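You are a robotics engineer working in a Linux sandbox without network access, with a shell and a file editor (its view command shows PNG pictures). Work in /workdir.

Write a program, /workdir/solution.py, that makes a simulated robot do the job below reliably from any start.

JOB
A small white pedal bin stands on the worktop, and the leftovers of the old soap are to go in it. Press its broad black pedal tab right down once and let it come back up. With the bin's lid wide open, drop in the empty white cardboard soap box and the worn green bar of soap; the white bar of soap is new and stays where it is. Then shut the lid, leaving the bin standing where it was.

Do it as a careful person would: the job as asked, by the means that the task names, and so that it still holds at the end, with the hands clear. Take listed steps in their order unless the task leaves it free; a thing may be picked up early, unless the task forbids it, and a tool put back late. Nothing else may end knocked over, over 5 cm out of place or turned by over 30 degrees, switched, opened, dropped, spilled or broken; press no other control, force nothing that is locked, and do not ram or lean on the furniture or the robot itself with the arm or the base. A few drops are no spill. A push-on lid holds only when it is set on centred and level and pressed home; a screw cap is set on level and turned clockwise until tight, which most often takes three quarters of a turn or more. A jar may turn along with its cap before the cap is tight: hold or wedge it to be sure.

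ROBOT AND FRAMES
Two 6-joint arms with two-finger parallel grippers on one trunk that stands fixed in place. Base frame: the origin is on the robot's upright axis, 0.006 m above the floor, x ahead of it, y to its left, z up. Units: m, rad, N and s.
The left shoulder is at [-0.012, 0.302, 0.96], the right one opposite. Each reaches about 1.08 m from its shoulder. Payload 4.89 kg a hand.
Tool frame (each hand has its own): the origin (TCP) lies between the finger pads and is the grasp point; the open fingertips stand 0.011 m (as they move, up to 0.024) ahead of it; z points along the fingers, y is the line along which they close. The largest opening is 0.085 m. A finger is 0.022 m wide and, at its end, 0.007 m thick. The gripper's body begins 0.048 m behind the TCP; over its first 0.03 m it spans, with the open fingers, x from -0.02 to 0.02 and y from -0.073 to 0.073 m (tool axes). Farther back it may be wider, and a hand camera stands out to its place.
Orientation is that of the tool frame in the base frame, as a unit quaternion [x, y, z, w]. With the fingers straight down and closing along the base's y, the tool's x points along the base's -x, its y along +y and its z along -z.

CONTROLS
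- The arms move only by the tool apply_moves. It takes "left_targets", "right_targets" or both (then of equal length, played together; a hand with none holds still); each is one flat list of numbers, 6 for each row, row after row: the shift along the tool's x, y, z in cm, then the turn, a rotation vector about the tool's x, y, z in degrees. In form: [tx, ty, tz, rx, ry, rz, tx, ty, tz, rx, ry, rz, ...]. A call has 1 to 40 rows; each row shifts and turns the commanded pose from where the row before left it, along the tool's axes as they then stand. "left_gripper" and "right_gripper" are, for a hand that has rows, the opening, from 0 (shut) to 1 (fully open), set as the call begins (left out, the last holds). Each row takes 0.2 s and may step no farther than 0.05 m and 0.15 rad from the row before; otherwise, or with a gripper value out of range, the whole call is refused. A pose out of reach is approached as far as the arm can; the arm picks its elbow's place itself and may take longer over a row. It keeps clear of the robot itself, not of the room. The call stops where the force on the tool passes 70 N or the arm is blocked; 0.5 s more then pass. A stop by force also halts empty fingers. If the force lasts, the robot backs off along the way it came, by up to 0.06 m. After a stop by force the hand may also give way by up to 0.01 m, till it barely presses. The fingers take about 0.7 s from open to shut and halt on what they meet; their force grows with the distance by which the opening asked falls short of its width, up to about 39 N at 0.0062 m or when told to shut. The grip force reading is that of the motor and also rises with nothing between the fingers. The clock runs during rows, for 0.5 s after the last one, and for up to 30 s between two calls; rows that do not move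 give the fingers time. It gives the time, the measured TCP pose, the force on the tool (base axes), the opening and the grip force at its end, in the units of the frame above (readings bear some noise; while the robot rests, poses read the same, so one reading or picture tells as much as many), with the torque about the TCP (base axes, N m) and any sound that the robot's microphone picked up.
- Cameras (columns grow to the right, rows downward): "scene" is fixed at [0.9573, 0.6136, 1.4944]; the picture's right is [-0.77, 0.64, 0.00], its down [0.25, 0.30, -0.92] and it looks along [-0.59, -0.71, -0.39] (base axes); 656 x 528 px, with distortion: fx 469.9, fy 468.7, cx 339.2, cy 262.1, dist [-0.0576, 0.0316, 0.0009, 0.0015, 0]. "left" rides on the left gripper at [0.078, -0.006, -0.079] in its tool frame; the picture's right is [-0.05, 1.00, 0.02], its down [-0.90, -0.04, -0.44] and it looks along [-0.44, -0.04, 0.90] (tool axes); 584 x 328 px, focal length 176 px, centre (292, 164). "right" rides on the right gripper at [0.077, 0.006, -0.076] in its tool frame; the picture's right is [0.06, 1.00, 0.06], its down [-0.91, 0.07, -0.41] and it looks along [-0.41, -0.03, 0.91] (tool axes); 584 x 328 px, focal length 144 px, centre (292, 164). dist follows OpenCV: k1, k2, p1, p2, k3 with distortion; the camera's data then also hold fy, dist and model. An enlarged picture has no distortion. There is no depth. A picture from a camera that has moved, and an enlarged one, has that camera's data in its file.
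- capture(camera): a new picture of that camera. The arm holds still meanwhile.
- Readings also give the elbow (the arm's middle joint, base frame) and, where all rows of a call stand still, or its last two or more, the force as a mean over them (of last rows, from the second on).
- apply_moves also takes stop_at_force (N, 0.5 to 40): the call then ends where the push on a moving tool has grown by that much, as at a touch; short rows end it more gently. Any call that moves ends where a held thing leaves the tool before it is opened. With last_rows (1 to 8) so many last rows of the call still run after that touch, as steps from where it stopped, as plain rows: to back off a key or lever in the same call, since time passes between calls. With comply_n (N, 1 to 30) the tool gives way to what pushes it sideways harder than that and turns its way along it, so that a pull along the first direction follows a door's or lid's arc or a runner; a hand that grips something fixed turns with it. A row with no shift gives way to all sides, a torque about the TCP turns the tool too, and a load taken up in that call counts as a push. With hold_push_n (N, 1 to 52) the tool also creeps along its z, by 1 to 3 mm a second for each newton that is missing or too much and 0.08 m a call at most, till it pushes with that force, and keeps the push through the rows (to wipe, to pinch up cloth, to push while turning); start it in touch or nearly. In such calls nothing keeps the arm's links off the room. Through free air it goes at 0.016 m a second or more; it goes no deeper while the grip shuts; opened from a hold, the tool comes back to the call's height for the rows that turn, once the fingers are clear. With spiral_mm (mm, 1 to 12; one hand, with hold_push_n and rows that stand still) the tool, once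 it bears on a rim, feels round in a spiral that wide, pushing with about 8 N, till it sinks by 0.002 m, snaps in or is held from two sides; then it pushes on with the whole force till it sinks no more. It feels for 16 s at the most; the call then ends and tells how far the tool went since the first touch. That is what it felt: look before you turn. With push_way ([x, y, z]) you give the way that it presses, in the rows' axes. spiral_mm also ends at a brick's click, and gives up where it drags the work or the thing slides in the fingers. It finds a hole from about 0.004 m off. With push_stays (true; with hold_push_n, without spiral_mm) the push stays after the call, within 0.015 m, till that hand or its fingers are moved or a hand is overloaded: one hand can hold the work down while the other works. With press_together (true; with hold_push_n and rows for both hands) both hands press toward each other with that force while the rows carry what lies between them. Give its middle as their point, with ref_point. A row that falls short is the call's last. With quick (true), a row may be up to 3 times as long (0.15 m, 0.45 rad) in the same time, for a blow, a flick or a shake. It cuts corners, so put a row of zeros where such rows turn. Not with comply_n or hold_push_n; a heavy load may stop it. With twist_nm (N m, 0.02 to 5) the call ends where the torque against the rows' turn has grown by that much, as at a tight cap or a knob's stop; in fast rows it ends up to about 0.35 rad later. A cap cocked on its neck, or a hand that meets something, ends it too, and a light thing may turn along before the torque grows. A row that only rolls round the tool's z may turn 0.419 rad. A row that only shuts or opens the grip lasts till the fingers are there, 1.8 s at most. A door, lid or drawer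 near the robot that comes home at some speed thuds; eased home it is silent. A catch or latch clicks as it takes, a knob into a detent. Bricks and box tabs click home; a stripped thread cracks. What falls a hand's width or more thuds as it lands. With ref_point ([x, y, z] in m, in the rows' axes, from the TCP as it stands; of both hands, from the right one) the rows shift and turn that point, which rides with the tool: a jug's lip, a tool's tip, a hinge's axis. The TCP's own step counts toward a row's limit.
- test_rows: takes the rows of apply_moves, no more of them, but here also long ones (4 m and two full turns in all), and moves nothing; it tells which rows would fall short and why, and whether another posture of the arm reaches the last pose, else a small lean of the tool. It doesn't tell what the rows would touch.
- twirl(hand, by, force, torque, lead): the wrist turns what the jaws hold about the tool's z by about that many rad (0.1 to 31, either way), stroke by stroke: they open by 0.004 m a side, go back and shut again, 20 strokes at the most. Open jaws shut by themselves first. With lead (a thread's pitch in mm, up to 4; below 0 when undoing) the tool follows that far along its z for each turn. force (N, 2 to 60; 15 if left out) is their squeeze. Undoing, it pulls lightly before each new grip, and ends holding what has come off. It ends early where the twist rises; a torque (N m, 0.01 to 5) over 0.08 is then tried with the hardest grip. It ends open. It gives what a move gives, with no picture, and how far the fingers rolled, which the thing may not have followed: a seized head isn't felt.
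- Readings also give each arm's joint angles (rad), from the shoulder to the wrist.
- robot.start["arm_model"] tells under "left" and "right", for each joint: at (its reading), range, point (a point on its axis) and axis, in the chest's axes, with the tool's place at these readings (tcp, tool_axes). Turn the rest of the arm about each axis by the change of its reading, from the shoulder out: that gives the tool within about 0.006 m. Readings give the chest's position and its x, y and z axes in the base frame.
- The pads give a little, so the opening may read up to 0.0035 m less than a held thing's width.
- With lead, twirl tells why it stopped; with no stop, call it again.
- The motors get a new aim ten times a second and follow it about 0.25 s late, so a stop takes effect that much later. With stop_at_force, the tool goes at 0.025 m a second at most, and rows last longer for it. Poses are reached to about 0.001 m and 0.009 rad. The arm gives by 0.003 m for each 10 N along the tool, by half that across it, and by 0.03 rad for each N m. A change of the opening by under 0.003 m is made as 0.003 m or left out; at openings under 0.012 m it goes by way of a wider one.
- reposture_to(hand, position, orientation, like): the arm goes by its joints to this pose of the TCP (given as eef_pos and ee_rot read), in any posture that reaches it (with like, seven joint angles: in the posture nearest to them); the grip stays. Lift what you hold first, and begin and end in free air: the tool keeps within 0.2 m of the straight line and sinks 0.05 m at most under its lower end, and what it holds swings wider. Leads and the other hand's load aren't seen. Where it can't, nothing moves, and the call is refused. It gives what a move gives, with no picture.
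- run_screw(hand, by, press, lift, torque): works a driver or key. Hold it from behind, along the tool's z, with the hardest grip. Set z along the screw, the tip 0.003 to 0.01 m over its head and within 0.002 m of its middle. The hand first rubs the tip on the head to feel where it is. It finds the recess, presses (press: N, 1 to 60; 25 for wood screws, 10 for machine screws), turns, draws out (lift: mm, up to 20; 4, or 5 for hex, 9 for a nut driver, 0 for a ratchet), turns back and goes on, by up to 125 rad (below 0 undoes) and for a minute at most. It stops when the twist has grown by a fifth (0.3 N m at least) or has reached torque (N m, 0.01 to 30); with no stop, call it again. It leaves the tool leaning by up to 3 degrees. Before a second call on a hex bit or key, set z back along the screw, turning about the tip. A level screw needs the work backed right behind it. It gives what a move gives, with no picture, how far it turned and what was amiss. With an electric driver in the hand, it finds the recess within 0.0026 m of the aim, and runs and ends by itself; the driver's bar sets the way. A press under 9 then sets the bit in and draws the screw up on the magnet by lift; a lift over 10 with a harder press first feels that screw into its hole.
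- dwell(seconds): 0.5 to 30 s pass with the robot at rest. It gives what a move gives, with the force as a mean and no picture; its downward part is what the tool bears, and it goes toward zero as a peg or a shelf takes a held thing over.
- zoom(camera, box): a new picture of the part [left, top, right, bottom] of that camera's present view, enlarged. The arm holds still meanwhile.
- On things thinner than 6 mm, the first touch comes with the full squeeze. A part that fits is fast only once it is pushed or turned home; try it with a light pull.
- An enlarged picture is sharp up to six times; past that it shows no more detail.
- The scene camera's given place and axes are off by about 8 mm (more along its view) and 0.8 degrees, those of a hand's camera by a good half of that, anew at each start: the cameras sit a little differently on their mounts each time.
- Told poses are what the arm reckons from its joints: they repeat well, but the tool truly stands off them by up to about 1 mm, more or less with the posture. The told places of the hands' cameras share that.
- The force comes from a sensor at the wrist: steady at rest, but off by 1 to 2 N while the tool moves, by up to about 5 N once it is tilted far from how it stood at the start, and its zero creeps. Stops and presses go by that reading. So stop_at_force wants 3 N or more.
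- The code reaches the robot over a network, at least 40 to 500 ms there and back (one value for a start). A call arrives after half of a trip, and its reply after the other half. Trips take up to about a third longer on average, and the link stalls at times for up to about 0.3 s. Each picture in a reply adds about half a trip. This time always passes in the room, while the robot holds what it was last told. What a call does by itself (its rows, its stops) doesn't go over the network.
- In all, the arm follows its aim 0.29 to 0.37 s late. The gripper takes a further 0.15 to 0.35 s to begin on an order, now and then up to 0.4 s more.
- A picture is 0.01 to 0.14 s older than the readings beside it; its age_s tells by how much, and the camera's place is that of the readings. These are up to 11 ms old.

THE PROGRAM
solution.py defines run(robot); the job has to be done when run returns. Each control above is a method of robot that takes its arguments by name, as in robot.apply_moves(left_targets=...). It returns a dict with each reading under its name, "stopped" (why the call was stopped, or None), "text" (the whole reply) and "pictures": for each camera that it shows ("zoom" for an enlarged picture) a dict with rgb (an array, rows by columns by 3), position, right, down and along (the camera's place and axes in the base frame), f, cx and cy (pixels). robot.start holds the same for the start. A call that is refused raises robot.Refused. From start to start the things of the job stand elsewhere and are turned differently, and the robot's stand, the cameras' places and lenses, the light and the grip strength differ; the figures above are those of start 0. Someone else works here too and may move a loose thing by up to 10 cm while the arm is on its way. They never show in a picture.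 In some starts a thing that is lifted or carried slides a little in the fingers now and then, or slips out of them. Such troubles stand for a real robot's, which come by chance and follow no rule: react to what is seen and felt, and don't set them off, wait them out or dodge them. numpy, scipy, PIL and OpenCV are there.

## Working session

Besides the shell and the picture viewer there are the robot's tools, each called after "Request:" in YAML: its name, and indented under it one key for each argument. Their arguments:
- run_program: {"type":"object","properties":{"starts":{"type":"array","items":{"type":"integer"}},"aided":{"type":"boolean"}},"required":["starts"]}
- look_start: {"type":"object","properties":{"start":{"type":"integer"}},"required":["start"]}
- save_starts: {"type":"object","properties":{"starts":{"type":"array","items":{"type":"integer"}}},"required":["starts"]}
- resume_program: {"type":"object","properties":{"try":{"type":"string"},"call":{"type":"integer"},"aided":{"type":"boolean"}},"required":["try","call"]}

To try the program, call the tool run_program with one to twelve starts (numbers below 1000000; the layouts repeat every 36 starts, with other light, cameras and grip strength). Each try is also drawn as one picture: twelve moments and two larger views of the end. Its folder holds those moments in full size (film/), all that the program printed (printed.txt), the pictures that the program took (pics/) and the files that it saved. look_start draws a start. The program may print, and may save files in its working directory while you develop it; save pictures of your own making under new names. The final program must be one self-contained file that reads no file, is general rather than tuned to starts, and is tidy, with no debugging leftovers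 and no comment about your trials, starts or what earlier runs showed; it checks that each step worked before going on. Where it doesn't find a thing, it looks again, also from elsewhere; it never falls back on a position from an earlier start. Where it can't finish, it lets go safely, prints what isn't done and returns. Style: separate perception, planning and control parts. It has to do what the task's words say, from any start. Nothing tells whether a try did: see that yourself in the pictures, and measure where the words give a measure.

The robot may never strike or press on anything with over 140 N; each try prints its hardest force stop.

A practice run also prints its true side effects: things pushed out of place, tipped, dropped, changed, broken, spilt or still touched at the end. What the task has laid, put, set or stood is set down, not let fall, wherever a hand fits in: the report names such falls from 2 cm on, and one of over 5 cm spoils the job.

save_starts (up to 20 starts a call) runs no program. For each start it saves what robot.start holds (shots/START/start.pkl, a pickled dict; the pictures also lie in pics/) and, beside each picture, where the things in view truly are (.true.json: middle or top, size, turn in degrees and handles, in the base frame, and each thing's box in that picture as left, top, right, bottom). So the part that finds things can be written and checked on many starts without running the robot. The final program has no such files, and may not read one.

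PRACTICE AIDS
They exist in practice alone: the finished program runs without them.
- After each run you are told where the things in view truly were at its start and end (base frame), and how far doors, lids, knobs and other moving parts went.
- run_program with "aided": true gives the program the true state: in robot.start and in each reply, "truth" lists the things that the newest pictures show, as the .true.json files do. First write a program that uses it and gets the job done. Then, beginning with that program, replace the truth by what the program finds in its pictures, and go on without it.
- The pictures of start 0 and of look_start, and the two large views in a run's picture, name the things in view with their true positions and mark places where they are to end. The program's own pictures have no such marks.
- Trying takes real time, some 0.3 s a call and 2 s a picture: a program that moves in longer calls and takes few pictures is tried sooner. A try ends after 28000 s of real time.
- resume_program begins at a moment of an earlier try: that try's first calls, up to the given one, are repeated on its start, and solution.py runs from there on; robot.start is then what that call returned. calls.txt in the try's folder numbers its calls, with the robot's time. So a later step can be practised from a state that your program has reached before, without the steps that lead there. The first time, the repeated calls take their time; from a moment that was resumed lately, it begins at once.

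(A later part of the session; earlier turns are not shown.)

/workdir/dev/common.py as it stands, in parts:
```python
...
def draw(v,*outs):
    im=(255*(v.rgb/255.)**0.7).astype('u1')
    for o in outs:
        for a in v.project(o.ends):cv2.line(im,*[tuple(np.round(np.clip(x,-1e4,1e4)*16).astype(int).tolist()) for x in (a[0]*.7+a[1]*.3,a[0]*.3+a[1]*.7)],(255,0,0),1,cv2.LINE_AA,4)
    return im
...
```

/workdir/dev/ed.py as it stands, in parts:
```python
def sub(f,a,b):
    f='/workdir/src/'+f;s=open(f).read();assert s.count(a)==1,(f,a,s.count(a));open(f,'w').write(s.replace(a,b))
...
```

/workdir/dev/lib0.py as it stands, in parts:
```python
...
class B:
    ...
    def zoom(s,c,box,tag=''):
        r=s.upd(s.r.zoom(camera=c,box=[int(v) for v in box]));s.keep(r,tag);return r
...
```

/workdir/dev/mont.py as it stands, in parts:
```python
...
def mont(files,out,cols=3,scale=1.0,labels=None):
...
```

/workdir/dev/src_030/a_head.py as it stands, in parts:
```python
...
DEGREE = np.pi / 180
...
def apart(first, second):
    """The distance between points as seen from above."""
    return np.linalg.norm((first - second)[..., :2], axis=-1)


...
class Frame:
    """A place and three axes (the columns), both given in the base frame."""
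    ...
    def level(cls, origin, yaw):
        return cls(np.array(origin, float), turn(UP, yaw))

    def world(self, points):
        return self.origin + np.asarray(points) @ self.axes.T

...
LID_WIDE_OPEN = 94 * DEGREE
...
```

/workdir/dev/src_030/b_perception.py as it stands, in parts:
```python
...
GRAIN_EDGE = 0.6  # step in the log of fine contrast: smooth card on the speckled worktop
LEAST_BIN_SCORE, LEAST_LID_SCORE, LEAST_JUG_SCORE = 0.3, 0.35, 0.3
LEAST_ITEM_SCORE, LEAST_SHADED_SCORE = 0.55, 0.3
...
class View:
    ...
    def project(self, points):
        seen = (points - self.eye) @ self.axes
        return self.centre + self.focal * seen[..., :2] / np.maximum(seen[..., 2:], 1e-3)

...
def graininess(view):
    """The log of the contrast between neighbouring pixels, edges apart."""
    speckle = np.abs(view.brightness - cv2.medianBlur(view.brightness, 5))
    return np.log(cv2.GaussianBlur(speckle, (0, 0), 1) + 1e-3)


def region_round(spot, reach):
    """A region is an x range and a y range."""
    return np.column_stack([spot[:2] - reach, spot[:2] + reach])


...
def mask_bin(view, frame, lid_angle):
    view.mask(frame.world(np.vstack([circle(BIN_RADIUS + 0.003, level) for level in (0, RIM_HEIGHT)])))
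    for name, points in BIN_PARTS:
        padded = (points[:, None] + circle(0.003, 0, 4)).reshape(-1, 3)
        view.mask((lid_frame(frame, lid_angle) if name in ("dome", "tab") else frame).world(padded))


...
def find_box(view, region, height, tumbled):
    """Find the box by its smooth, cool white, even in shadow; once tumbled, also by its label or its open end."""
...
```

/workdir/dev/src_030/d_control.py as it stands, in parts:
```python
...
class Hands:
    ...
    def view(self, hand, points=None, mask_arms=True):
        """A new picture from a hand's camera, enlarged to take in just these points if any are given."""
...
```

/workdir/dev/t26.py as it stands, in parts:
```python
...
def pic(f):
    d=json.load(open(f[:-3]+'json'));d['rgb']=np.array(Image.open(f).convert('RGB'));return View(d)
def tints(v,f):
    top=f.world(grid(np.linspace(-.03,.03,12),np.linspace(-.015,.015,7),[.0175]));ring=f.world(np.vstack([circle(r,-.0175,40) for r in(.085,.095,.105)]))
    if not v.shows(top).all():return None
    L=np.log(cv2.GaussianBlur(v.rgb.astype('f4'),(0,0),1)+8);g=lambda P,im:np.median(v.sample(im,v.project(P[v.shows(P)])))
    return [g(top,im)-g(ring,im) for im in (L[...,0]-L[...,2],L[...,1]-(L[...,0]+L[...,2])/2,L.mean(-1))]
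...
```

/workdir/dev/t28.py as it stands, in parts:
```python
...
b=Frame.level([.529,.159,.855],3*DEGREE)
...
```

Request:
run_program:
  starts: [107,360,723,1086,1448,1810,2172,2535,2896,3259,3622,3987]

```text
start 107: the program ran to its end; ended at 249 s after 92 calls; force stops 0; side effects: none; picture: runs/031_start107/film.png
truly, at the start (base frame, m): pedal middle [0.445, -0.032, 0.885], turned to -0.0 degrees (shut 0.0, open 6.0); pedal bin lid middle [0.521, -0.123, 1.089], turned to -0.0 degrees (shut 0.0, open 94.0); empty soap box middle [0.529, 0.159, 0.869], turned 3.0 degrees; pedal bin middle [0.522, -0.125, 0.958], turned -140.0 degrees; bar of soap middle [0.464, -0.565, 0.857], turned 88.0 degrees
truly, at the end (base frame, m): pedal middle [0.445, -0.032, 0.885], turned to -0.0 degrees (shut 0.0, open 6.0); pedal bin lid middle [0.521, -0.124, 1.089], turned to -0.0 degrees (shut 0.0, open 94.0); empty soap box middle [0.509, -0.098, 0.893], turned 27.0 degrees; pedal bin middle [0.522, -0.125, 0.958], turned -140.0 degrees; bar of soap middle [0.556, -0.168, 0.881], turned 45.0 degrees
truly, parts that move: pedal turns from 0 (shut) to 6 (open) degrees: -0 at the start, -0 to 6.5 on the way, -0 at the end; pedal bin lid turns from 0 (shut) to 94 (open) degrees: -0 at the start, -0 to 94 on the way, -0 at the end; left wash counter cupboard door turns from 0 (shut) to 94 (open) degrees: 0 at the start, 0 to 0 on the way, 0 at the end; top left wash counter drawer slides from 0 (shut) to 605 (open) mm: 0 at the start, 0 to 0 on the way, 0 at the end; top right wash counter drawer slides from 0 (shut) to 605 (open) mm: 0 at the start, 0 to 0 on the way, 0 at the end; second right wash counter drawer slides from 0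 (shut) to 605 (open) mm: -0 at the start, -0 to -0 on the way, -0 at the end
The soap box and the green soap are in the bin, and its lid is shut.

start 360: the program ran to its end; ended at 146 s after 63 calls; force stops 0; side effects: none; picture: runs/031_start360/film.png
truly, at the start (base frame, m): pedal middle [0.592, -0.039, 0.879], turned to -0.0 degrees (shut 0.0, open 6.0); pedal bin lid middle [0.495, -0.107, 1.083], turned to -0.0 degrees (shut 0.0, open 94.0); empty soap box middle [0.535, 0.19, 0.863], turned -95.0 degrees; pedal bin middle [0.494, -0.108, 0.952], turned 125.0 degrees; bar of soap middle [0.575, -0.415, 0.851], turned 65.0 degrees
truly, at the end (base frame, m): pedal middle [0.592, -0.039, 0.879], turned to -0.0 degrees (shut 0.0, open 6.0); pedal bin lid middle [0.402, -0.173, 1.164], turned to 92.2 degrees (shut 0.0, open 94.0); empty soap box middle [0.535, 0.19, 0.863], turned -95.0 degrees; pedal bin middle [0.494, -0.108, 0.952], turned 125.0 degrees; bar of soap middle [0.575, -0.415, 0.851], turned 65.0 degrees; bar of soap middle [0.679, 0.316, 0.854], turned -107.0 degrees
truly, parts that move: pedal turns from 0 (shut) to 6 (open) degrees: -0 at the start, -0 to 6.5 on the way, -0 at the end; pedal bin lid turns from 0 (shut) to 94 (open) degrees: -0 at the start, -0 to 92.2 on the way, 92.2 at the end
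Stopping, as the soap box can't be made out from close by. Not done: drop the soap box in, drop the green soap in, shut the lid.

start 723: the program ran to its end; ended at 226 s after 87 calls; force stops 0; side effects: none; picture: runs/031_start723/film.png
truly, at the start (base frame, m): pedal middle [0.653, -0.151, 0.877], turned to -0.0 degrees (shut 0.0, open 6.0); pedal bin lid middle [0.537, -0.127, 1.081], turned to -0.0 degrees (shut 0.0, open 94.0); empty soap box middle [0.526, 0.137, 0.861], turned -92.0 degrees; pedal bin middle [0.536, -0.126, 0.95], turned 78.0 degrees; bar of soap middle [0.422, -0.271, 0.849], turned 121.0 degrees
truly, at the end (base frame, m): pedal middle [0.653, -0.151, 0.877], turned to -0.0 degrees (shut 0.0, open 6.0); pedal bin lid middle [0.537, -0.127, 1.081], turned to -0.0 degrees (shut 0.0, open 94.0); empty soap box middle [0.532, -0.139, 0.885], turned -79.0 degrees; pedal bin middle [0.536, -0.126, 0.95], turned 78.0 degrees; bar of soap middle [0.535, -0.12, 0.906], turned 129.0 degrees
truly, parts that move: pedal turns from 0 (shut) to 6 (open) degrees: -0 at the start, -0 to 6.5 on the way, -0 at the end; pedal bin lid turns from 0 (shut) to 94 (open) degrees: -0 at the start, -0 to 94 on the way, -0 at the end; soap pump slides from 0 (shut) to 13 (open) mm: -0 at the start, -0 to -0 on the way, -0 at the end; top left wash counter drawer slides from 0 (shut) to 605 (open) mm: 0 at the start, 0 to 0 on the way, 0 at the end; left wash counter cupboard door turns from 0 (shut) to 94 (open) degrees: 0 at the start, 0 to 0 on the way, 0 at the end; second left wash counter drawer slides from 0 (shut) to 605 (open) mm: 0 at the start, 0 to 0 on the way, 0 at the end; right wash counter cupboard door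 turns from 0 (shut) to 94 (open) degrees: 0 at the start, 0 to 0 on the way, 0 at the end
The soap box and the green soap are in the bin, and its lid is shut.

start 1086: the program ran to its end; ended at 224 s after 90 calls; force stops 0; side effects: none; picture: runs/031_start1086/film.png
truly, at the start (base frame, m): pedal middle [0.455, 0.173, 0.872], turned to -0.0 degrees (shut 0.0, open 6.0); pedal bin lid middle [0.481, 0.057, 1.076], turned to -0.0 degrees (shut 0.0, open 94.0); empty soap box middle [0.398, 0.394, 0.856], turned -6.0 degrees; pedal bin middle [0.482, 0.056, 0.945], turned -167.0 degrees; bar of soap middle [0.56, -0.127, 0.844], turned 85.0 degrees
truly, at the end (base frame, m): pedal middle [0.455, 0.173, 0.872], turned to -0.0 degrees (shut 0.0, open 6.0); pedal bin lid middle [0.481, 0.057, 1.076], turned to -0.0 degrees (shut 0.0, open 94.0); empty soap box middle [0.5, 0.048, 0.88], turned -8.0 degrees; pedal bin middle [0.482, 0.056, 0.945], turned -167.0 degrees
truly, parts that move: pedal turns from 0 (shut) to 6 (open) degrees: -0 at the start, -0 to 6.5 on the way, -0 at the end; pedal bin lid turns from 0 (shut) to 94 (open) degrees: -0 at the start, -0 to 94 on the way, -0 at the end; left wash counter cupboard door turns from 0 (shut) to 94 (open) degrees: 0 at the start, 0 to 0 on the way, 0 at the end; top left wash counter drawer slides from 0 (shut) to 605 (open) mm: 0 at the start, 0 to 0 on the way, 0 at the end; second left wash counter drawer slides from 0 (shut) to 605 (open) mm: 0 at the start, 0 to 0 on the way, 0 at the end; soap pump slides from 0 (shut) to 13 (open) mm: -0 at the start, -0 to -0 on the way, -0 at the end; right wash counter cupboard door turns from 0 (shut) to 94 (open) degrees: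 0 at the start, 0 to 0 on the way, 0 at the end
The soap box and the green soap are in the bin, and its lid is shut.

start 1448: the program ran to its end; ended at 298 s after 107 calls; force stops 0; side effects: none; picture: runs/031_start1448/film.png
truly, at the start (base frame, m): pedal middle [0.586, -0.182, 0.873], turned to -0.0 degrees (shut 0.0, open 6.0); pedal bin lid middle [0.566, -0.066, 1.077], turned to -0.0 degrees (shut 0.0, open 94.0); empty soap box middle [0.542, 0.296, 0.858], turned 80.0 degrees; pedal bin middle [0.566, -0.064, 0.947], turned 10.0 degrees; bar of soap middle [0.516, -0.303, 0.845], turned -94.0 degrees
truly, at the end (base frame, m): pedal middle [0.586, -0.182, 0.873], turned to -0.0 degrees (shut 0.0, open 6.0); pedal bin lid middle [0.566, -0.065, 1.077], turned to -0.0 degrees (shut 0.0, open 94.0); empty soap box middle [0.591, -0.082, 0.882], turned 54.0 degrees; pedal bin middle [0.566, -0.064, 0.947], turned 10.0 degrees; bar of soap middle [0.544, -0.03, 0.869], turned -87.0 degrees
truly, parts that move: pedal turns from 0 (shut) to 6 (open) degrees: -0 at the start, -0 to 6.5 on the way, -0 at the end; pedal bin lid turns from 0 (shut) to 94 (open) degrees: -0 at the start, -0 to 92.4 on the way, -0 at the end; top left wash counter drawer slides from 0 (shut) to 605 (open) mm: 0 at the start, 0 to 0 on the way, 0 at the end; second left wash counter drawer slides from 0 (shut) to 605 (open) mm: 0 at the start, 0 to 0 on the way, 0 at the end; conditioner bottle flip lid turns from 0 (shut) to 150 (open) degrees: -0 at the start, -0 to -0 on the way, -0 at the end; top right wash counter drawer slides from 0 (shut) to 605 (open) mm: 0 at the start, 0 to 0 on the way, 0 at the end; right wash counter cupboard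 door turns from 0 (shut) to 94 (open) degrees: 0 at the start, 0 to 0 on the way, 0 at the end
Trying again, as the green soap didn't land in the bin.
The soap box and the green soap are in the bin, and its lid is shut.

start 1810: the program ran to its end; ended at 239 s after 92 calls; force stops 0; side effects: none; picture: runs/031_start1810/film.png
truly, at the start (base frame, m): pedal middle [0.383, 0.031, 0.869], turned to -0.0 degrees (shut 0.0, open 6.0); pedal bin lid middle [0.502, 0.022, 1.073], turned to -0.0 degrees (shut 0.0, open 94.0); empty soap box middle [0.598, 0.319, 0.854], turned -107.0 degrees; pedal bin middle [0.503, 0.021, 0.943], turned -95.0 degrees; bar of soap middle [0.505, -0.365, 0.841], turned -30.0 degrees
truly, at the end (base frame, m): pedal middle [0.383, 0.031, 0.869], turned to -0.0 degrees (shut 0.0, open 6.0); pedal bin lid middle [0.502, 0.022, 1.073], turned to -0.0 degrees (shut 0.0, open 94.0); empty soap box middle [0.473, 0.011, 0.878], turned -72.0 degrees; pedal bin middle [0.503, 0.021, 0.943], turned -94.0 degrees; bar of soap middle [0.519, 0.062, 0.865], turned -63.0 degrees
truly, parts that move: pedal turns from 0 (shut) to 6 (open) degrees: -0 at the start, -0 to 6.5 on the way, -0 at the end; pedal bin lid turns from 0 (shut) to 94 (open) degrees: -0 at the start, -0 to 94 on the way, -0 at the end; left wash counter cupboard door turns from 0 (shut) to 94 (open) degrees: 0 at the start, 0 to 0 on the way, 0 at the end; top left wash counter drawer slides from 0 (shut) to 605 (open) mm: 0 at the start, 0 to 0 on the way, 0 at the end; second left wash counter drawer slides from 0 (shut) to 605 (open) mm: 0 at the start, 0 to 0 on the way, 0 at the end; top right wash counter drawer slides from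 0 (shut) to 605 (open) mm: 0 at the start, 0 to 0 on the way, 0 at the end; second right wash counter drawer slides from 0 (shut) to 605 (open) mm: -0 at the start, -0 to -0 on the way, -0 at the end; right wash counter cupboard door turns from 0 (shut) to 94 (open) degrees: 0 at the start, 0 to 0 on the way, 0 at the end
The soap box and the green soap are in the bin, and its lid is shut.

start 2172: the program ran to its end; ended at 240 s after 90 calls; force stops 0; side effects: none; picture: runs/031_start2172/film.png
truly, at the start (base frame, m): pedal middle [0.457, -0.112, 0.875], turned to -0.0 degrees (shut 0.0, open 6.0); pedal bin lid middle [0.565, -0.064, 1.079], turned to -0.0 degrees (shut 0.0, open 94.0); empty soap box middle [0.538, 0.334, 0.86], turned -88.0 degrees; pedal bin middle [0.566, -0.064, 0.949], turned -66.0 degrees; bar of soap middle [0.528, -0.565, 0.847], turned -77.0 degrees
truly, at the end (base frame, m): pedal middle [0.457, -0.112, 0.875], turned to -0.0 degrees (shut 0.0, open 6.0); pedal bin lid middle [0.565, -0.064, 1.079], turned to -0.0 degrees (shut 0.0, open 94.0); empty soap box middle [0.55, -0.065, 0.884], turned -104.0 degrees; pedal bin middle [0.566, -0.064, 0.949], turned -66.0 degrees; bar of soap middle [0.541, -0.023, 0.905], turned -103.0 degrees
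truly, parts that move: pedal turns from 0 (shut) to 6 (open) degrees: -0 at the start, -0 to 6.5 on the way, -0 at the end; pedal bin lid turns from 0 (shut) to 94 (open) degrees: -0 at the start, -0 to 92.3 on the way, -0 at the end; right wall cabinet door turns from 0 (shut) to 108 (open) degrees: 0 at the start, 0 to 0 on the way, 0 at the end; right wash counter cupboard door turns from 0 (shut) to 94 (open) degrees: 0 at the start, 0 to 0 on the way, 0 at the end; top left wash counter drawer slides from 0 (shut) to 605 (open) mm: 0 at the start, 0 to 0 on the way, 0 at the end; second left wash counter drawer slides from 0 (shut) to 605 (open) mm: 0 at the start, 0 to 0 on the way, 0 at the end; top right wash counter drawer slides from 0 (shut) to 605 (open) mm: 0 at the start, 0 to 0 on the way, 0 at the end; second right wash counter drawer slides from 0 (shut) to 605 (open) mm: -0 at the start, -0 to -0 on the way, -0 at the end
The soap box and the green soap are in the bin, and its lid is shut.

start 2535: the program ran to its end; ended at 233 s after 90 calls; force stops 0; side effects: none; picture: runs/031_start2535/film.png
truly, at the start (base frame, m): pedal middle [0.507, -0.042, 0.879], turned to -0.0 degrees (shut 0.0, open 6.0); pedal bin lid middle [0.529, 0.074, 1.083], turned to -0.0 degrees (shut 0.0, open 94.0); empty soap box middle [0.457, 0.39, 0.863], turned -112.0 degrees; pedal bin middle [0.53, 0.076, 0.952], turned -11.0 degrees; bar of soap middle [0.517, -0.387, 0.851], turned -97.0 degrees
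truly, at the end (base frame, m): pedal middle [0.508, -0.042, 0.879], turned to -0.0 degrees (shut 0.0, open 6.0); pedal bin lid middle [0.529, 0.074, 1.083], turned to -0.0 degrees (shut 0.0, open 94.0); empty soap box middle [0.504, 0.067, 0.887], turned -68.0 degrees; pedal bin middle [0.53, 0.076, 0.952], turned -11.0 degrees; bar of soap middle [0.57, 0.114, 0.875], turned -52.0 degrees
truly, parts that move: pedal turns from 0 (shut) to 6 (open) degrees: -0 at the start, -0 to 6.5 on the way, -0 at the end; pedal bin lid turns from 0 (shut) to 94 (open) degrees: -0 at the start, -0 to 94 on the way, -0 at the end; right wash counter cupboard door turns from 0 (shut) to 94 (open) degrees: 0 at the start, 0 to 0 on the way, 0 at the end; top left wash counter drawer slides from 0 (shut) to 605 (open) mm: 0 at the start, 0 to 0 on the way, 0 at the end; second left wash counter drawer slides from 0 (shut) to 605 (open) mm: 0 at the start, 0 to 0 on the way, 0 at the end; top right wash counter drawer slides from 0 (shut) to 605 (open) mm: 0 at the start, 0 to 0 on the way, 0 at the end; second right wash counter drawer slides from 0 (shut) to 605 (open) mm: -0 at the start, -0 to -0 on the way, -0 at the end
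The soap box and the green soap are in the bin, and its lid is shut.

start 2896: the program ran to its end; ended at 252 s after 101 calls; force stops 0; side effects: none; picture: runs/031_start2896/film.png
truly, at the start (base frame, m): pedal middle [0.419, -0.102, 0.871], turned to -0.0 degrees (shut 0.0, open 6.0); pedal bin lid middle [0.535, -0.128, 1.075], turned to -0.0 degrees (shut 0.0, open 94.0); empty soap box middle [0.505, 0.137, 0.855], turned 83.0 degrees; pedal bin middle [0.536, -0.128, 0.944], turned -103.0 degrees; bar of soap middle [0.573, -0.477, 0.843], turned -41.0 degrees
truly, at the end (base frame, m): pedal middle [0.419, -0.102, 0.871], turned to -0.0 degrees (shut 0.0, open 6.0); pedal bin lid middle [0.535, -0.128, 1.075], turned to -0.0 degrees (shut 0.0, open 94.0); empty soap box middle [0.562, -0.111, 0.879], turned 123.0 degrees; pedal bin middle [0.536, -0.128, 0.944], turned -103.0 degrees; bar of soap middle [0.495, -0.163, 0.867], turned -49.0 degrees
truly, parts that move: pedal turns from 0 (shut) to 6 (open) degrees: -0 at the start, -0 to 6.5 on the way, -0 at the end; pedal bin lid turns from 0 (shut) to 94 (open) degrees: -0 at the start, -0 to 94 on the way, -0 at the end; right wash counter cupboard door turns from 0 (shut) to 94 (open) degrees: 0 at the start, 0 to 0 on the way, 0 at the end; left wash counter cupboard door turns from 0 (shut) to 94 (open) degrees: 0 at the start, 0 to 0 on the way, 0 at the end; top left wash counter drawer slides from 0 (shut) to 605 (open) mm: 0 at the start, 0 to 0 on the way, 0 at the end; top right wash counter drawer slides from 0 (shut) to 605 (open) mm: 0 at the start, 0 to 0 on the way, 0 at the end; second right wash counter drawer slides from 0 (shut) to 605 (open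) mm: -0 at the start, -0 to -0 on the way, -0 at the end; third right wash counter drawer slides from 0 (shut) to 605 (open) mm: 0 at the start, 0 to 0 on the way, 0 at the end
Trying again, as the fingers didn't close on the soap box.
The soap box and the green soap are in the bin, and its lid is shut.

start 3259: the program ran to its end; ended at 205 s after 85 calls; force stops 0; side effects: none; picture: runs/031_start3259/film.png
truly, at the start (base frame, m): pedal middle [0.616, -0.016, 0.88], turned to -0.0 degrees (shut 0.0, open 6.0); pedal bin lid middle [0.657, 0.095, 1.084], turned to -0.0 degrees (shut 0.0, open 94.0); empty soap box middle [0.426, 0.424, 0.865], turned 131.0 degrees; pedal bin middle [0.658, 0.097, 0.954], turned -20.0 degrees; bar of soap middle [0.476, -0.198, 0.852], turned 135.0 degrees
truly, at the end (base frame, m): pedal middle [0.616, -0.016, 0.88], turned to -0.0 degrees (shut 0.0, open 6.0); pedal bin lid middle [0.657, 0.096, 1.084], turned to -0.0 degrees (shut 0.0, open 94.0); empty soap box middle [0.65, 0.098, 0.889], turned 132.0 degrees; pedal bin middle [0.658, 0.097, 0.954], turned -20.0 degrees; bar of soap middle [0.644, 0.093, 0.91], turned 110.0 degrees
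truly, parts that move: pedal turns from 0 (shut) to 6 (open) degrees: -0 at the start, -0 to 6.5 on the way, -0 at the end; pedal bin lid turns from 0 (shut) to 94 (open) degrees: -0 at the start, -0 to 94 on the way, -0 at the end; top left wash counter drawer slides from 0 (shut) to 605 (open) mm: 0 at the start, 0 to 0 on the way, 0 at the end; second left wash counter drawer slides from 0 (shut) to 605 (open) mm: 0 at the start, 0 to 0 on the way, 0 at the end; right wash counter cupboard door turns from 0 (shut) to 94 (open) degrees: 0 at the start, 0 to 0 on the way, 0 at the end; left wall cabinet door turns from 0 (shut) to 108 (open) degrees: 0 at the start, 0 to 0 on the way, 0 at the end
The soap box and the green soap are in the bin, and its lid is shut.

start 3622: the program ran to its end; ended at 268 s after 114 calls; force stops 0; side effects: none; picture: runs/031_start3622/film.png
truly, at the start (base frame, m): pedal middle [0.667, 0.031, 0.873], turned to -0.0 degrees (shut 0.0, open 6.0); pedal bin lid middle [0.557, -0.014, 1.077], turned to -0.0 degrees (shut 0.0, open 94.0); empty soap box middle [0.442, 0.291, 0.858], turned -71.0 degrees; pedal bin middle [0.556, -0.014, 0.947], turned 112.0 degrees; bar of soap middle [0.624, -0.236, 0.845], turned -66.0 degrees
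truly, at the end (base frame, m): pedal middle [0.667, 0.031, 0.873], turned to -0.0 degrees (shut 0.0, open 6.0); pedal bin lid middle [0.557, -0.014, 1.077], turned to -0.0 degrees (shut 0.0, open 94.0); empty soap box middle [0.55, -0.002, 0.882], turned -80.0 degrees; pedal bin middle [0.556, -0.014, 0.947], turned 112.0 degrees; bar of soap middle [0.541, 0.002, 0.903], turned -41.0 degrees
truly, parts that move: pedal turns from 0 (shut) to 6 (open) degrees: -0 at the start, -0 to 6.5 on the way, -0 at the end; pedal bin lid turns from 0 (shut) to 94 (open) degrees: -0 at the start, -0 to 91.2 on the way, -0 at the end; top left wash counter drawer slides from 0 (shut) to 605 (open) mm: 0 at the start, 0 to 0 on the way, 0 at the end; left wash counter cupboard door turns from 0 (shut) to 94 (open) degrees: 0 at the start, 0 to 0 on the way, 0 at the end; second left wash counter drawer slides from 0 (shut) to 605 (open) mm: 0 at the start, 0 to 0 on the way, 0 at the end; soap pump slides from 0 (shut) to 13 (open) mm: -0 at the start, -0 to -0 on the way, -0 at the end; top right wash counter drawer slides from 0 (shut) to 605 (open) mm: 0 at the start, 0 to 0 on the way, 0 at the end; right wash counter cupboard door turns from 0 (shut) to 94 (open) degrees: 0 at the start, 0 to 0 on the way, 0 at the end
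Trying again, as the green soap didn't land in the bin.
Trying again, as the green soap didn't land in the bin.
The soap box and the green soap are in the bin, and its lid is shut.

start 3987: the program ran to its end; ended at 232 s after 87 calls; force stops 0; side effects: none; picture: runs/031_start3987/film.png
truly, at the start (base frame, m): pedal middle [0.497, 0.114, 0.877], turned to -0.0 degrees (shut 0.0, open 6.0); pedal bin lid middle [0.497, -0.004, 1.081], turned to -0.0 degrees (shut 0.0, open 94.0); empty soap box middle [0.396, 0.406, 0.862], turned 127.0 degrees; pedal bin middle [0.497, -0.006, 0.951], turned 180.0 degrees; bar of soap middle [0.474, -0.279, 0.849], turned -44.0 degrees
truly, at the end (base frame, m): pedal middle [0.498, 0.114, 0.877], turned to -0.0 degrees (shut 0.0, open 6.0); pedal bin lid middle [0.497, -0.004, 1.081], turned to -0.0 degrees (shut 0.0, open 94.0); empty soap box middle [0.494, -0.016, 0.886], turned 133.0 degrees; pedal bin middle [0.497, -0.006, 0.951], turned 180.0 degrees; bar of soap middle [0.535, 0.027, 0.873], turned -42.0 degrees
truly, parts that move: pedal turns from 0 (shut) to 6 (open) degrees: -0 at the start, -0 to 6.5 on the way, -0 at the end; pedal bin lid turns from 0 (shut) to 94 (open) degrees: -0 at the start, -0 to 94 on the way, -0 at the end; left wash counter cupboard door turns from 0 (shut) to 94 (open) degrees: 0 at the start, 0 to 0 on the way, 0 at the end; top left wash counter drawer slides from 0 (shut) to 605 (open) mm: 0 at the start, 0 to 0 on the way, 0 at the end; second left wash counter drawer slides from 0 (shut) to 605 (open) mm: 0 at the start, 0 to 0 on the way, 0 at the end; top right wash counter drawer slides from 0 (shut) to 605 (open) mm: 0 at the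 start, 0 to 0 on the way, 0 at the end; right wash counter cupboard door turns from 0 (shut) to 94 (open) degrees: 0 at the start, 0 to 0 on the way, 0 at the end
The soap box and the green soap are in the bin, and its lid is shut.
```

```bash
cd /workdir; export OMP_NUM_THREADS=1; ls runs/031_start360/pics/*.png | xargs -n1 basename | tr '\n' ' '; cut -c1-150 runs/031_start360/calls.txt | tail -32; cat dev/v.py; cat dev/t26.py | head -30; python3 dev/v.py '*zoom.png' 4 0.5 4: runs/031_start360
```

```text
000_left.png 000_right.png 000_scene.png 002_zoom.png 004_zoom.png 005_zoom.png 007_zoom.png 008_zoom.png 009_zoom.png 010_zoom.png 012_zoom.png 021_zoom.png 024_zoom.png 035_zoom.png 051_zoom.png 058_zoom.png 060_zoom.png 063_zoom.png 065_zoom.png 067_zoom.png 070_zoom.png 072_zoom.png 075_zoom.png 077_zoom.png 079_zoom.png 082_zoom.png 32 80.6 s apply_moves
33 84.2 s apply_moves
34 89.1 s apply_moves
35 90.8 s dwell
36 93.5 s apply_moves
37 100.2 s dwell
38 100.3 s zoom
39 103.6 s apply_moves
40 106.9 s apply_moves
41 109.8 s apply_moves
42 113.9 s apply_moves
43 114.1 s zoom
44 116.8 s apply_moves
45 117.0 s zoom
46 120.2 s apply_moves
47 120.3 s zoom
48 123.1 s apply_moves
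49 123.3 s zoom
50 126.4 s apply_moves
51 126.6 s zoom
52 129.4 s apply_moves
53 129.5 s zoom
54 132.8 s apply_moves
55 132.9 s zoom
56 135.7 s apply_moves
57 135.8 s zoom
58 139.1 s apply_moves
59 139.2 s zoom
60 142.0 s apply_moves
61 142.1 s zoom
62 145.2 s apply_moves
63 145.4 s zoom
# v.py pattern cols scale slice rundirs
from common import *
E=[e for d in sys.argv[5:] for e in eval('load(d,sys.argv[1])[%s]'%sys.argv[4])]
def im(v):
    a=draw(v);a[(v.usable==0)&(cv2.dilate(v.usable,np.ones((3,3)))>0)]=(255,0,255);return a
mont([im(e['view']) for e in E],'dev/m1.png',int(sys.argv[2]),float(sys.argv[3]),['%s %d %s'%(e['run'],e['i'],e['tag'][:30]) for e in E])
# tint of the box top against the worktop round it
from common import *
import json;from PIL import Image
def pic(f):
    d=json.load(open(f[:-3]+'json'));d['rgb']=np.array(Image.open(f).convert('RGB'));return View(d)
def tints(v,f):
    top=f.world(grid(np.linspace(-.03,.03,12),np.linspace(-.015,.015,7),[.0175]));ring=f.world(np.vstack([circle(r,-.0175,40) for r in(.085,.095,.105)]))
    if not v.shows(top).all():return None
    L=np.log(cv2.GaussianBlur(v.rgb.astype('f4'),(0,0),1)+8);g=lambda P,im:np.median(v.sample(im,v.project(P[v.shows(P)])))
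    return [g(top,im)-g(ring,im) for im in (L[...,0]-L[...,2],L[...,1]-(L[...,0]+L[...,2])/2,L.mean(-1))]
if __name__=='__main__':
    b=Frame.level([.529,.159,.855],3*DEGREE)
    for n in ('011','060','063','084','092'):print(n,np.round(tints(pic('runs/029_start35/pics/%s_zoom.png'%n),b),3))
    R={}
    for d in sorted(glob.glob('runs/*/views.pkl')):
        s=int(d.split('start')[1].split('/')[0])
        if s in R:continue
        E=load(d[:-10],'note_loose')
        if E and 'empty soap box' in E[0]['truth']:R[s]=tints(E[0]['view'],true_box(E[0]['truth']))
    print(' '.join('%d:%.0f/%.0f'%(s,r[0]*1e3,r[1]*1e3) for s,r in sorted(((s,r) for s,r in R.items() if r),key=lambda x:(x[0]%36,x[0]))))Traceback (most recent call last):
  File "/workdir/dev/v.py", line 3, in <module>
    E=[e for d in sys.argv[5:] for e in eval('load(d,sys.argv[1])[%s]'%sys.argv[4])]
                                        ~~~~^^^^^^^^^^^^^^^^^^^^^^^^^^^^^^^^^^^^^^^
  File "<string>", line 1, in <module>
  File "/workdir/dev/common.py", line 31, in load
    return [dict({k:_obj(v) for k,v in e.items()},i=i,run=d[5:]) for i,e in enumerate(pickle.load(open(d+'/views.pkl','rb'))) if re.search(pat,e['tag'])]
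                                                                                                  ~~~~^^^^^^^^^^^^^^^^^^^^^
FileNotFoundError: [Errno 2] No such file or directory: 'runs/031_start360/views.pkl'
```

View /workdir/dev/m1.png

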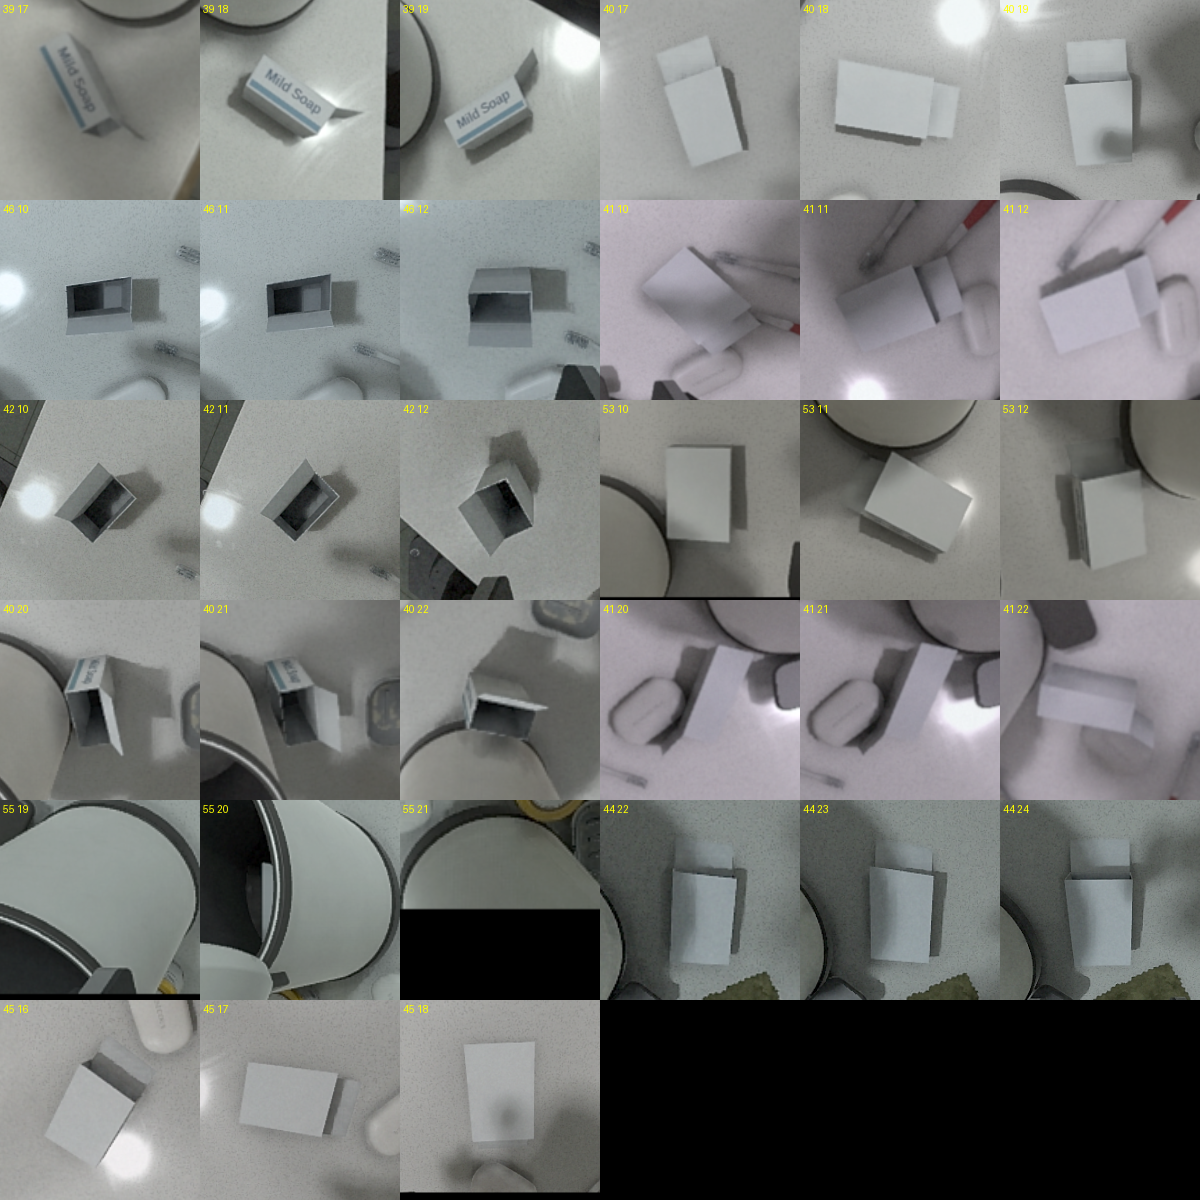

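```bash
cd /workdir; export OMP_NUM_THREADS=1; cat dev/common.py; cat > dev/t30.py <<'E'
from t26 import *
import common
R=[];_fb=find_block
def fb(*a):
    s=_fb(*a);R.append(s);return s
common.find_block=fb
z=.952-.1125;b=Frame.level([.535,.19,z+.0175],-95*DEGREE);ims=[];L=[]
for i,f in enumerate(sorted(glob.glob('runs/031_start360/pics/*zoom.png'))):
    if i==6 or i>11:
        v=pic(f);mask_bin(v,Frame.level([.494,-.108,z],35*DEGREE),0 if i==6 else LID_WIDE_OPEN);R.clear()
        s=find_box(v,region_round(b.origin,.12 if i%2 else .18),z,False)
        print(f[-12:-9],v.size,v.eye.round(3),' '.join('%.2f(%s %.0f)'%(s.score,((s.frame.origin-b.origin)[:2]*1e3).round(),np.degrees(np.arctan2(s.frame.axes[1,0],s.frame.axes[0,0]))) for s in R),np.round(tints(v,b),3))
        a=draw(v);cv2.polylines(a,[np.round(v.project(s.frame.world(np.array([[1,1,1],[1,-1,1],[-1,-1,1],[-1,1,1]])*s.half))).astype(np.int32)],True,(255,0,0),1);ims.append(a);L.append(f[-12:-9])
mont(ims[:6],'dev/m1.png',3,.7,L[:6])
E
python3 dev/t30.py
```

```text
import pickle,glob,sys,time,os
sys.path.insert(0,'/workdir/dev');from mont import mont
for _f in sorted(glob.glob('/workdir/src/[a-e]_*.py')):exec(compile(open(_f).read(),_f,'exec'))
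def tool_of(p,h):
    S=p['state'];return Frame(np.array(S[h+'_eef_pos']),Rotation.from_quat(S[h+'_ee_rot']).as_matrix())
def true_bin(T):
    t=T['pedal bin'];return Frame.level([*t['centre'][:2],t['foot_top_z'][0]],(t['yaw']-90)*DEGREE)
def yaw(f):return np.degrees(np.arctan2(f.axes[1,0],f.axes[0,0]))
def err(f,t,m=360):return np.round(np.r_[(f.origin-t.origin)*1000,(yaw(f)-yaw(t)+m/2)%m-m/2],1).tolist()
def draw(v,*outs):
    im=(255*(v.rgb/255.)**0.7).astype('u1')
    for o in outs:
        for a in v.project(o.ends):cv2.line(im,*[tuple(np.round(np.clip(x,-1e4,1e4)*16).astype(int).tolist()) for x in (a[0]*.7+a[1]*.3,a[0]*.3+a[1]*.7)],(255,0,0),1,cv2.LINE_AA,4)
    return im
def draw_sup(v,o,blur=1.3,step=STRONG_EDGE,k=1):
    im=(255*(v.rgb/255.)**0.6).astype('u1');im=cv2.resize(im,None,fx=k,fy=k,interpolation=cv2.INTER_CUBIC)
    S=v.support(o.ends,o.signed,blur,step)
    for a,s in zip((v.project(o.ends)+.5)*k-.5,S):
        c=(0,255,0) if s>0.45 else (255,255,0) if s>0.15 else (0,128,255) if s>-0.15 else (255,0,0)
        cv2.line(im,*[tuple(np.round(np.clip(x,-1e4,1e4)*16).astype(int).tolist()) for x in (a[0]*.8+a[1]*.2,a[0]*.2+a[1]*.8)],c,1,cv2.LINE_AA,4)
    return im
def _obj(o):
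    if isinstance(o,dict) and 'cls' in o:
        d={k:_obj(v) for k,v in o.items() if k!='cls'}
        if o['cls']=='View':
            v=View(dict(rgb=d['rgb'],position=d['eye'],right=d['axes'][:,0],down=d['axes'][:,1],along=d['axes'][:,2],f=d['focal'],cx=d['centre'][0]+.5,cy=d['centre'][1]+.5));v.usable=d['usable'].astype('f4');return v
        d.setdefault('half_width',0.78);C=globals()[o['cls']];return C(**{k:v for k,v in d.items() if k in C.__dataclass_fields__})
    return o
def load(d,pat=''):
    import re
    return [dict({k:_obj(v) for k,v in e.items()},i=i,run=d[5:]) for i,e in enumerate(pickle.load(open(d+'/views.pkl','rb'))) if re.search(pat,e['tag'])]
def true_box(T):
    t=T['empty soap box'];f=Frame.level(t['centre'],t['yaw']*DEGREE);return f.shifted(-0.006*UP)
def old_views(tags):
    "views of the early survey runs with masks"
    for f in sorted(glob.glob('runs/007_*/log.pkl'))+sorted(glob.glob('runs/005_*/log.pkl')):
        P={p['tag']:p for p in pickle.load(open(f,'rb'))};T=P['start']['truth'];tb=true_bin(T)
        for tag in tags:
            if tag not in P:continue
            p=P[tag];h=p['cam'];sh=0
            if 'fingers_'+h in P:
                q=P['fingers_'+h];tool=tool_of(q,h);sh=tool.axes@measure_camera_shift(View(q),tool,q['state'][h+'_width']).frame.origin
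            v=View(p,sh);R=turn(UP,np.pi)@FINGERS_DOWN;S=hand_spheres(.085);v.mask_spheres(v.eye+(S[:,:3]-CAMERA_PLACE)@R.T,S[:,3]+.002);mask_bin(v,tb,0)
            yield dict(view=v,truth=T,run=f[5:-8],tag=tag,z=tb.origin[2],all=p['truth'],i=0)
def boxset():
    for e in pickle.load(open('dev/boxset.pkl','rb')):
        e['view']=v=_obj(e['view']);P=v.on_level(grid((20,564),(20,308)),e['z']);c=v.on_level(v.centre,e['z'])
        e['region']=np.c_[np.maximum(P.min(0),c-.36)[:2],np.minimum(P.max(0),c+.36)[:2]];e['box']=t=true_box(e['truth']);e['seen']=v.shows(t.world(BOXP)).mean()
        e['name']='%s %d %s'%(e['run'][1:].replace('_start','s'),e['i'],e['tag'][:6]);yield e
def crop(v,im,P,n=160):
    p=v.project(P);c=p.mean(0);r=np.ptp(p,axis=0).max()*.75;M=np.array([[n/2/r,0,n/2-c[0]*n/2/r],[0,n/2/r,n/2-c[1]*n/2/r]]);return cv2.warpAffine(im,M,(n,n),flags=cv2.INTER_AREA),M
BOXP=grid(np.linspace(-.06,.06,5),(-.031,0,.031),(-.0175,.0175))
def true_soap(T):
    t=T['bar of soap'];return Frame.level(t['centre'],t['yaw']*DEGREE)
SOAPP=corners(np.array([-SOAP_HALF,SOAP_HALF]))
010 [584 328] [0.395 0.327 1.418] 0.92([5. 5.] 84) 0.79([0. 6.] 90) [-0.05  -0.018 -0.07 ]
058 [584 328] [0.537 0.191 1.217] 0.47([-116.  -45.] 39) 0.37([-54. -42.] 6) [-0.036 -0.014 -0.428]
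060 [584 328] [0.484 0.293 1.302] 0.87([ -1. -12.] 84) 0.84([ -2. -10.] 87) [-0.046 -0.019 -0.03 ]
063 [584 328] [0.534 0.19  1.218] 0.41([-109.  -42.] 45) 0.33([ -1. -12.] 84) [-0.036 -0.014 -0.383]
065 [584 328] [0.483 0.293 1.302] 0.90([ -1. -12.] 84) 0.86([ -2. -10.] 87) [-0.046 -0.018 -0.029]
067 [584 328] [0.535 0.192 1.217] 0.48([-56. -40.] 174) 0.36([ -1. -12.] 84) [-0.037 -0.016 -0.411]
070 [584 328] [0.484 0.294 1.301] 0.85([ -1. -12.] 84) 0.83([ -3. -10.] 84) [-0.044 -0.018 -0.029]
072 [584 328] [0.534 0.191 1.22 ] 0.48([-104.    2.] 102) 0.36([ -1. -12.] 84) [-0.037 -0.016 -0.369]
075 [584 328] [0.483 0.293 1.301] 0.90([ -2. -12.] 87) 0.88([ -2. -10.] 87) [-0.046 -0.021 -0.028]
077 [584 328] [0.533 0.191 1.218] 0.44([-115.  -43.] 39) 0.34([ -1. -12.] 84) [-0.037 -0.016 -0.374]
079 [584 328] [0.485 0.293 1.3  ] 0.89([ -3. -12.] 84) 0.87([ -2. -10.] 87) [-0.047 -0.021 -0.032]
082 [584 328] [0.532 0.192 1.219] 0.43([-112.  -42.] 45) 0.35([ -1. -12.] 84) [-0.04  -0.016 -0.33 ]
```

View /workdir/dev/m1.png

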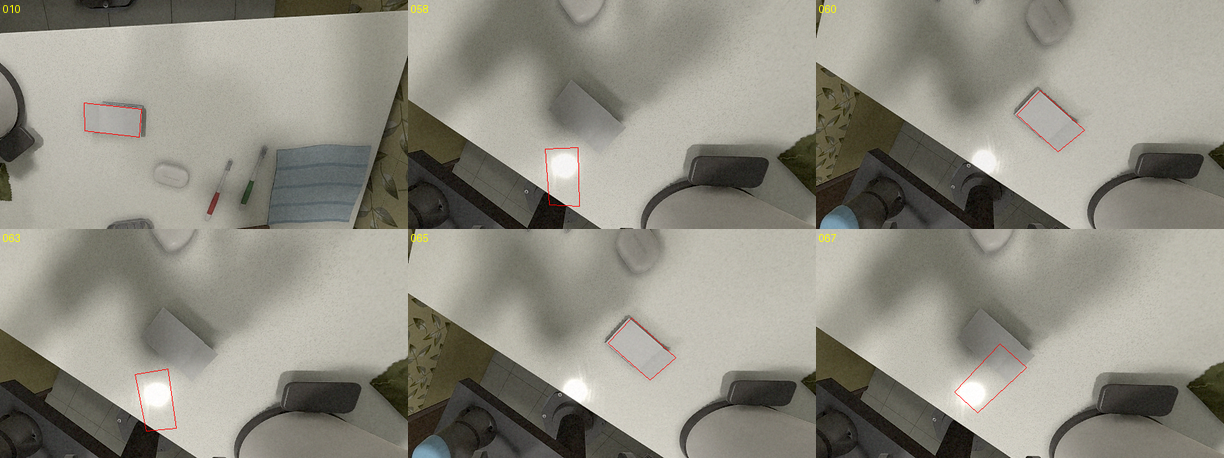

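```bash
cd /workdir/dev; export OMP_NUM_THREADS=1; grep -n "def look" -A22 ../src/c_planning.py; python3 - <<'E'
from ed import *
sub(B,'''    """The log of the contrast between neighbouring pixels, edges apart."""
    speckle = np.abs(view.brightness - cv2.medianBlur(view.brightness, 5))
''','''    """The log of the contrast between neighbouring pixels, edges apart.  Glare, which hides it, counts as grainy."""
    speckle = np.abs(view.brightness - cv2.medianBlur(view.brightness, 5))
    speckle[view.rgb.max(axis=-1) > GLARE] = 0.03
''')
sub(B,'''LEAST_BIN_SCORE, LEAST_LID_SCORE''','''GLARE = 238  # pixel value
LEAST_BIN_SCORE, LEAST_LID_SCORE''')
E
cd ..; python3 dev/t30.py; cat > dev/t31.py <<'E'
from t26 import *
for d in sorted(glob.glob('runs/03[01]_start*')+glob.glob('runs/029_start*')):
    F=sorted(glob.glob(d+'/pics/*zoom.png'))[5:16];M=[np.array(Image.open(f).convert('RGB')).max(-1) for f in F]
    print(d[5:],max(np.percentile(m,85) for m in M),max(cv2.medianBlur(m,5).max() for m in M),end=' | ')
E
python3 dev/t31.py
```

```text
324:    def look(self, target, distance, side=UP, freedom=20):
325-        """Poses whose camera has the target in free sight, from within `freedom` degrees of a side."""
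326-        leans = np.linspace(-freedom, freedom, 5) * DEGREE
327-        sides = Rotation.from_rotvec(grid(leans, leans, [0]) @ facing(side).T).apply(unit(side))
328-        sight_lines = target + sides[:, None] * np.linspace(0.45 * distance, distance, 8)[:, None]
329-        hidden = np.exp(-np.maximum(self._distance(sight_lines, 0.0).min(axis=1), 0) / 0.04)
330-        side_costs = 2 * hidden + np.linalg.norm(sides - unit(side), axis=1)
331-        axes, _ = leaning(self.scene.worktop, range(-60, 61, 15), range(-60, 61, 15), range(0, 360, 30))
332-        off_centre = np.linalg.norm((np.einsum("si,aij->saj", -sides, axes) - CLEAR_SIGHT) * [1, 0.3, 0.3], axis=-1)
333-        which_side, which_axes = np.nonzero(off_centre < 0.14)
334-        axes = axes[which_axes]
335-        origins = target + distance * sides[which_side] - axes @ CAMERA_PLACE
336-        costs = side_costs[which_side] + 2 * off_centre[which_side, which_axes]
337-        return self._rank([origins], axes, costs, self.travel_gap, 0.02)
338-
339-    def stand_by(self):
340-        """Poses on the arm's own side, with the bin in view."""
341-        return self.look(self.scene.bin.world(0.2 * UP), 0.62, np.array([-0.2, SIDE[self.arm.hand], 0.8]), 14)
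342-
343-    def watch_lid(self):
344-        """Poses from which the lid is seen about edge-on, so that its angle shows well."""
345-        homeward = unit((SHOULDER * self.arm.mirror - self.scene.bin.origin) * [1, 1, 0])
346-        hinge_axis = self.scene.bin.axes[:, 1]
010 [584 328] [0.395 0.327 1.418] 0.92([5. 5.] 84) 0.79([0. 6.] 90) [-0.05  -0.018 -0.07 ]
058 [584 328] [0.537 0.191 1.217] 0.45([-116.  -45.] 39) 0.37([-54. -42.] 6) [-0.036 -0.014 -0.428]
060 [584 328] [0.484 0.293 1.302] 0.87([ -1. -12.] 84) 0.84([ -2. -10.] 87) [-0.046 -0.019 -0.03 ]
063 [584 328] [0.534 0.19  1.218] 0.39([-107.  -45.] 57) 0.33([ -1. -12.] 84) [-0.036 -0.014 -0.383]
065 [584 328] [0.483 0.293 1.302] 0.90([ -1. -12.] 84) 0.86([ -2. -10.] 87) [-0.046 -0.018 -0.029]
067 [584 328] [0.535 0.192 1.217] 0.45([-56. -40.] 174) 0.36([ -1. -12.] 84) [-0.037 -0.016 -0.411]
070 [584 328] [0.484 0.294 1.301] 0.85([ -1. -12.] 84) 0.83([ -3. -10.] 84) [-0.044 -0.018 -0.029]
072 [584 328] [0.534 0.191 1.22 ] 0.44([-117.   -5.] 147) 0.36([ -1. -12.] 84) [-0.037 -0.016 -0.369]
075 [584 328] [0.483 0.293 1.301] 0.90([ -2. -12.] 87) 0.88([ -2. -10.] 87) [-0.046 -0.021 -0.028]
077 [584 328] [0.533 0.191 1.218] 0.44([-115.  -43.] 39) 0.34([ -1. -12.] 84) [-0.037 -0.016 -0.374]
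079 [584 328] [0.485 0.293 1.3  ] 0.89([ -3. -12.] 84) 0.87([ -2. -10.] 87) [-0.047 -0.021 -0.032]
082 [584 328] [0.532 0.192 1.219] 0.42([ -3. -12.] 84) 0.35([ -1. -12.] 84) [-0.04  -0.016 -0.33 ]
029_start1017 161.0 254 | 029_start2018 187.0 255 | 029_start3024 181.0 255 | 029_start32 147.0 255 | 029_start33 172.0 255 | 029_start34 163.0 250 | 029_start35 165.0 255 | 029_start40013 197.0 255 | 029_start500017 158.0 253 | 029_start56 138.0 240 | 029_start66 145.0 255 | 029_start777790 195.0 255 | 030_start35 165.0 255 | 031_start107 151.0 240 | 031_start1086 165.0 255 | 031_start1448 193.0 255 | 031_start1810 179.0 255 | 031_start2172 149.0 236 | 031_start2535 177.0 255 | 031_start2896 176.0 255 | 031_start3259 190.0 255 | 031_start360 193.0 255 | 031_start3622 184.0 255 | 031_start3987 159.0 255 | 031_start723 150.0 254 | 
```

```bash
cd /workdir; export OMP_NUM_THREADS=1; cat > dev/z.py <<'E'
# z.py cols scale  rundir:slice ...
from t26 import *
ims=[];L=[]
for a in sys.argv[3:]:
    d,s=a.split('@')
    for f in eval("sorted(glob.glob(d+'/pics/*zoom.png'))[%s]"%s):ims.append(draw(pic(f)));L.append(d.split('start')[1]+' '+f[-12:-9])
mont(ims,'dev/m1.png',int(sys.argv[1]),float(sys.argv[2]),L)
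E
python3 dev/z.py 4 .55 runs/031_start1086@-4: runs/031_start2896@12:20
```

```text
(no output)
```

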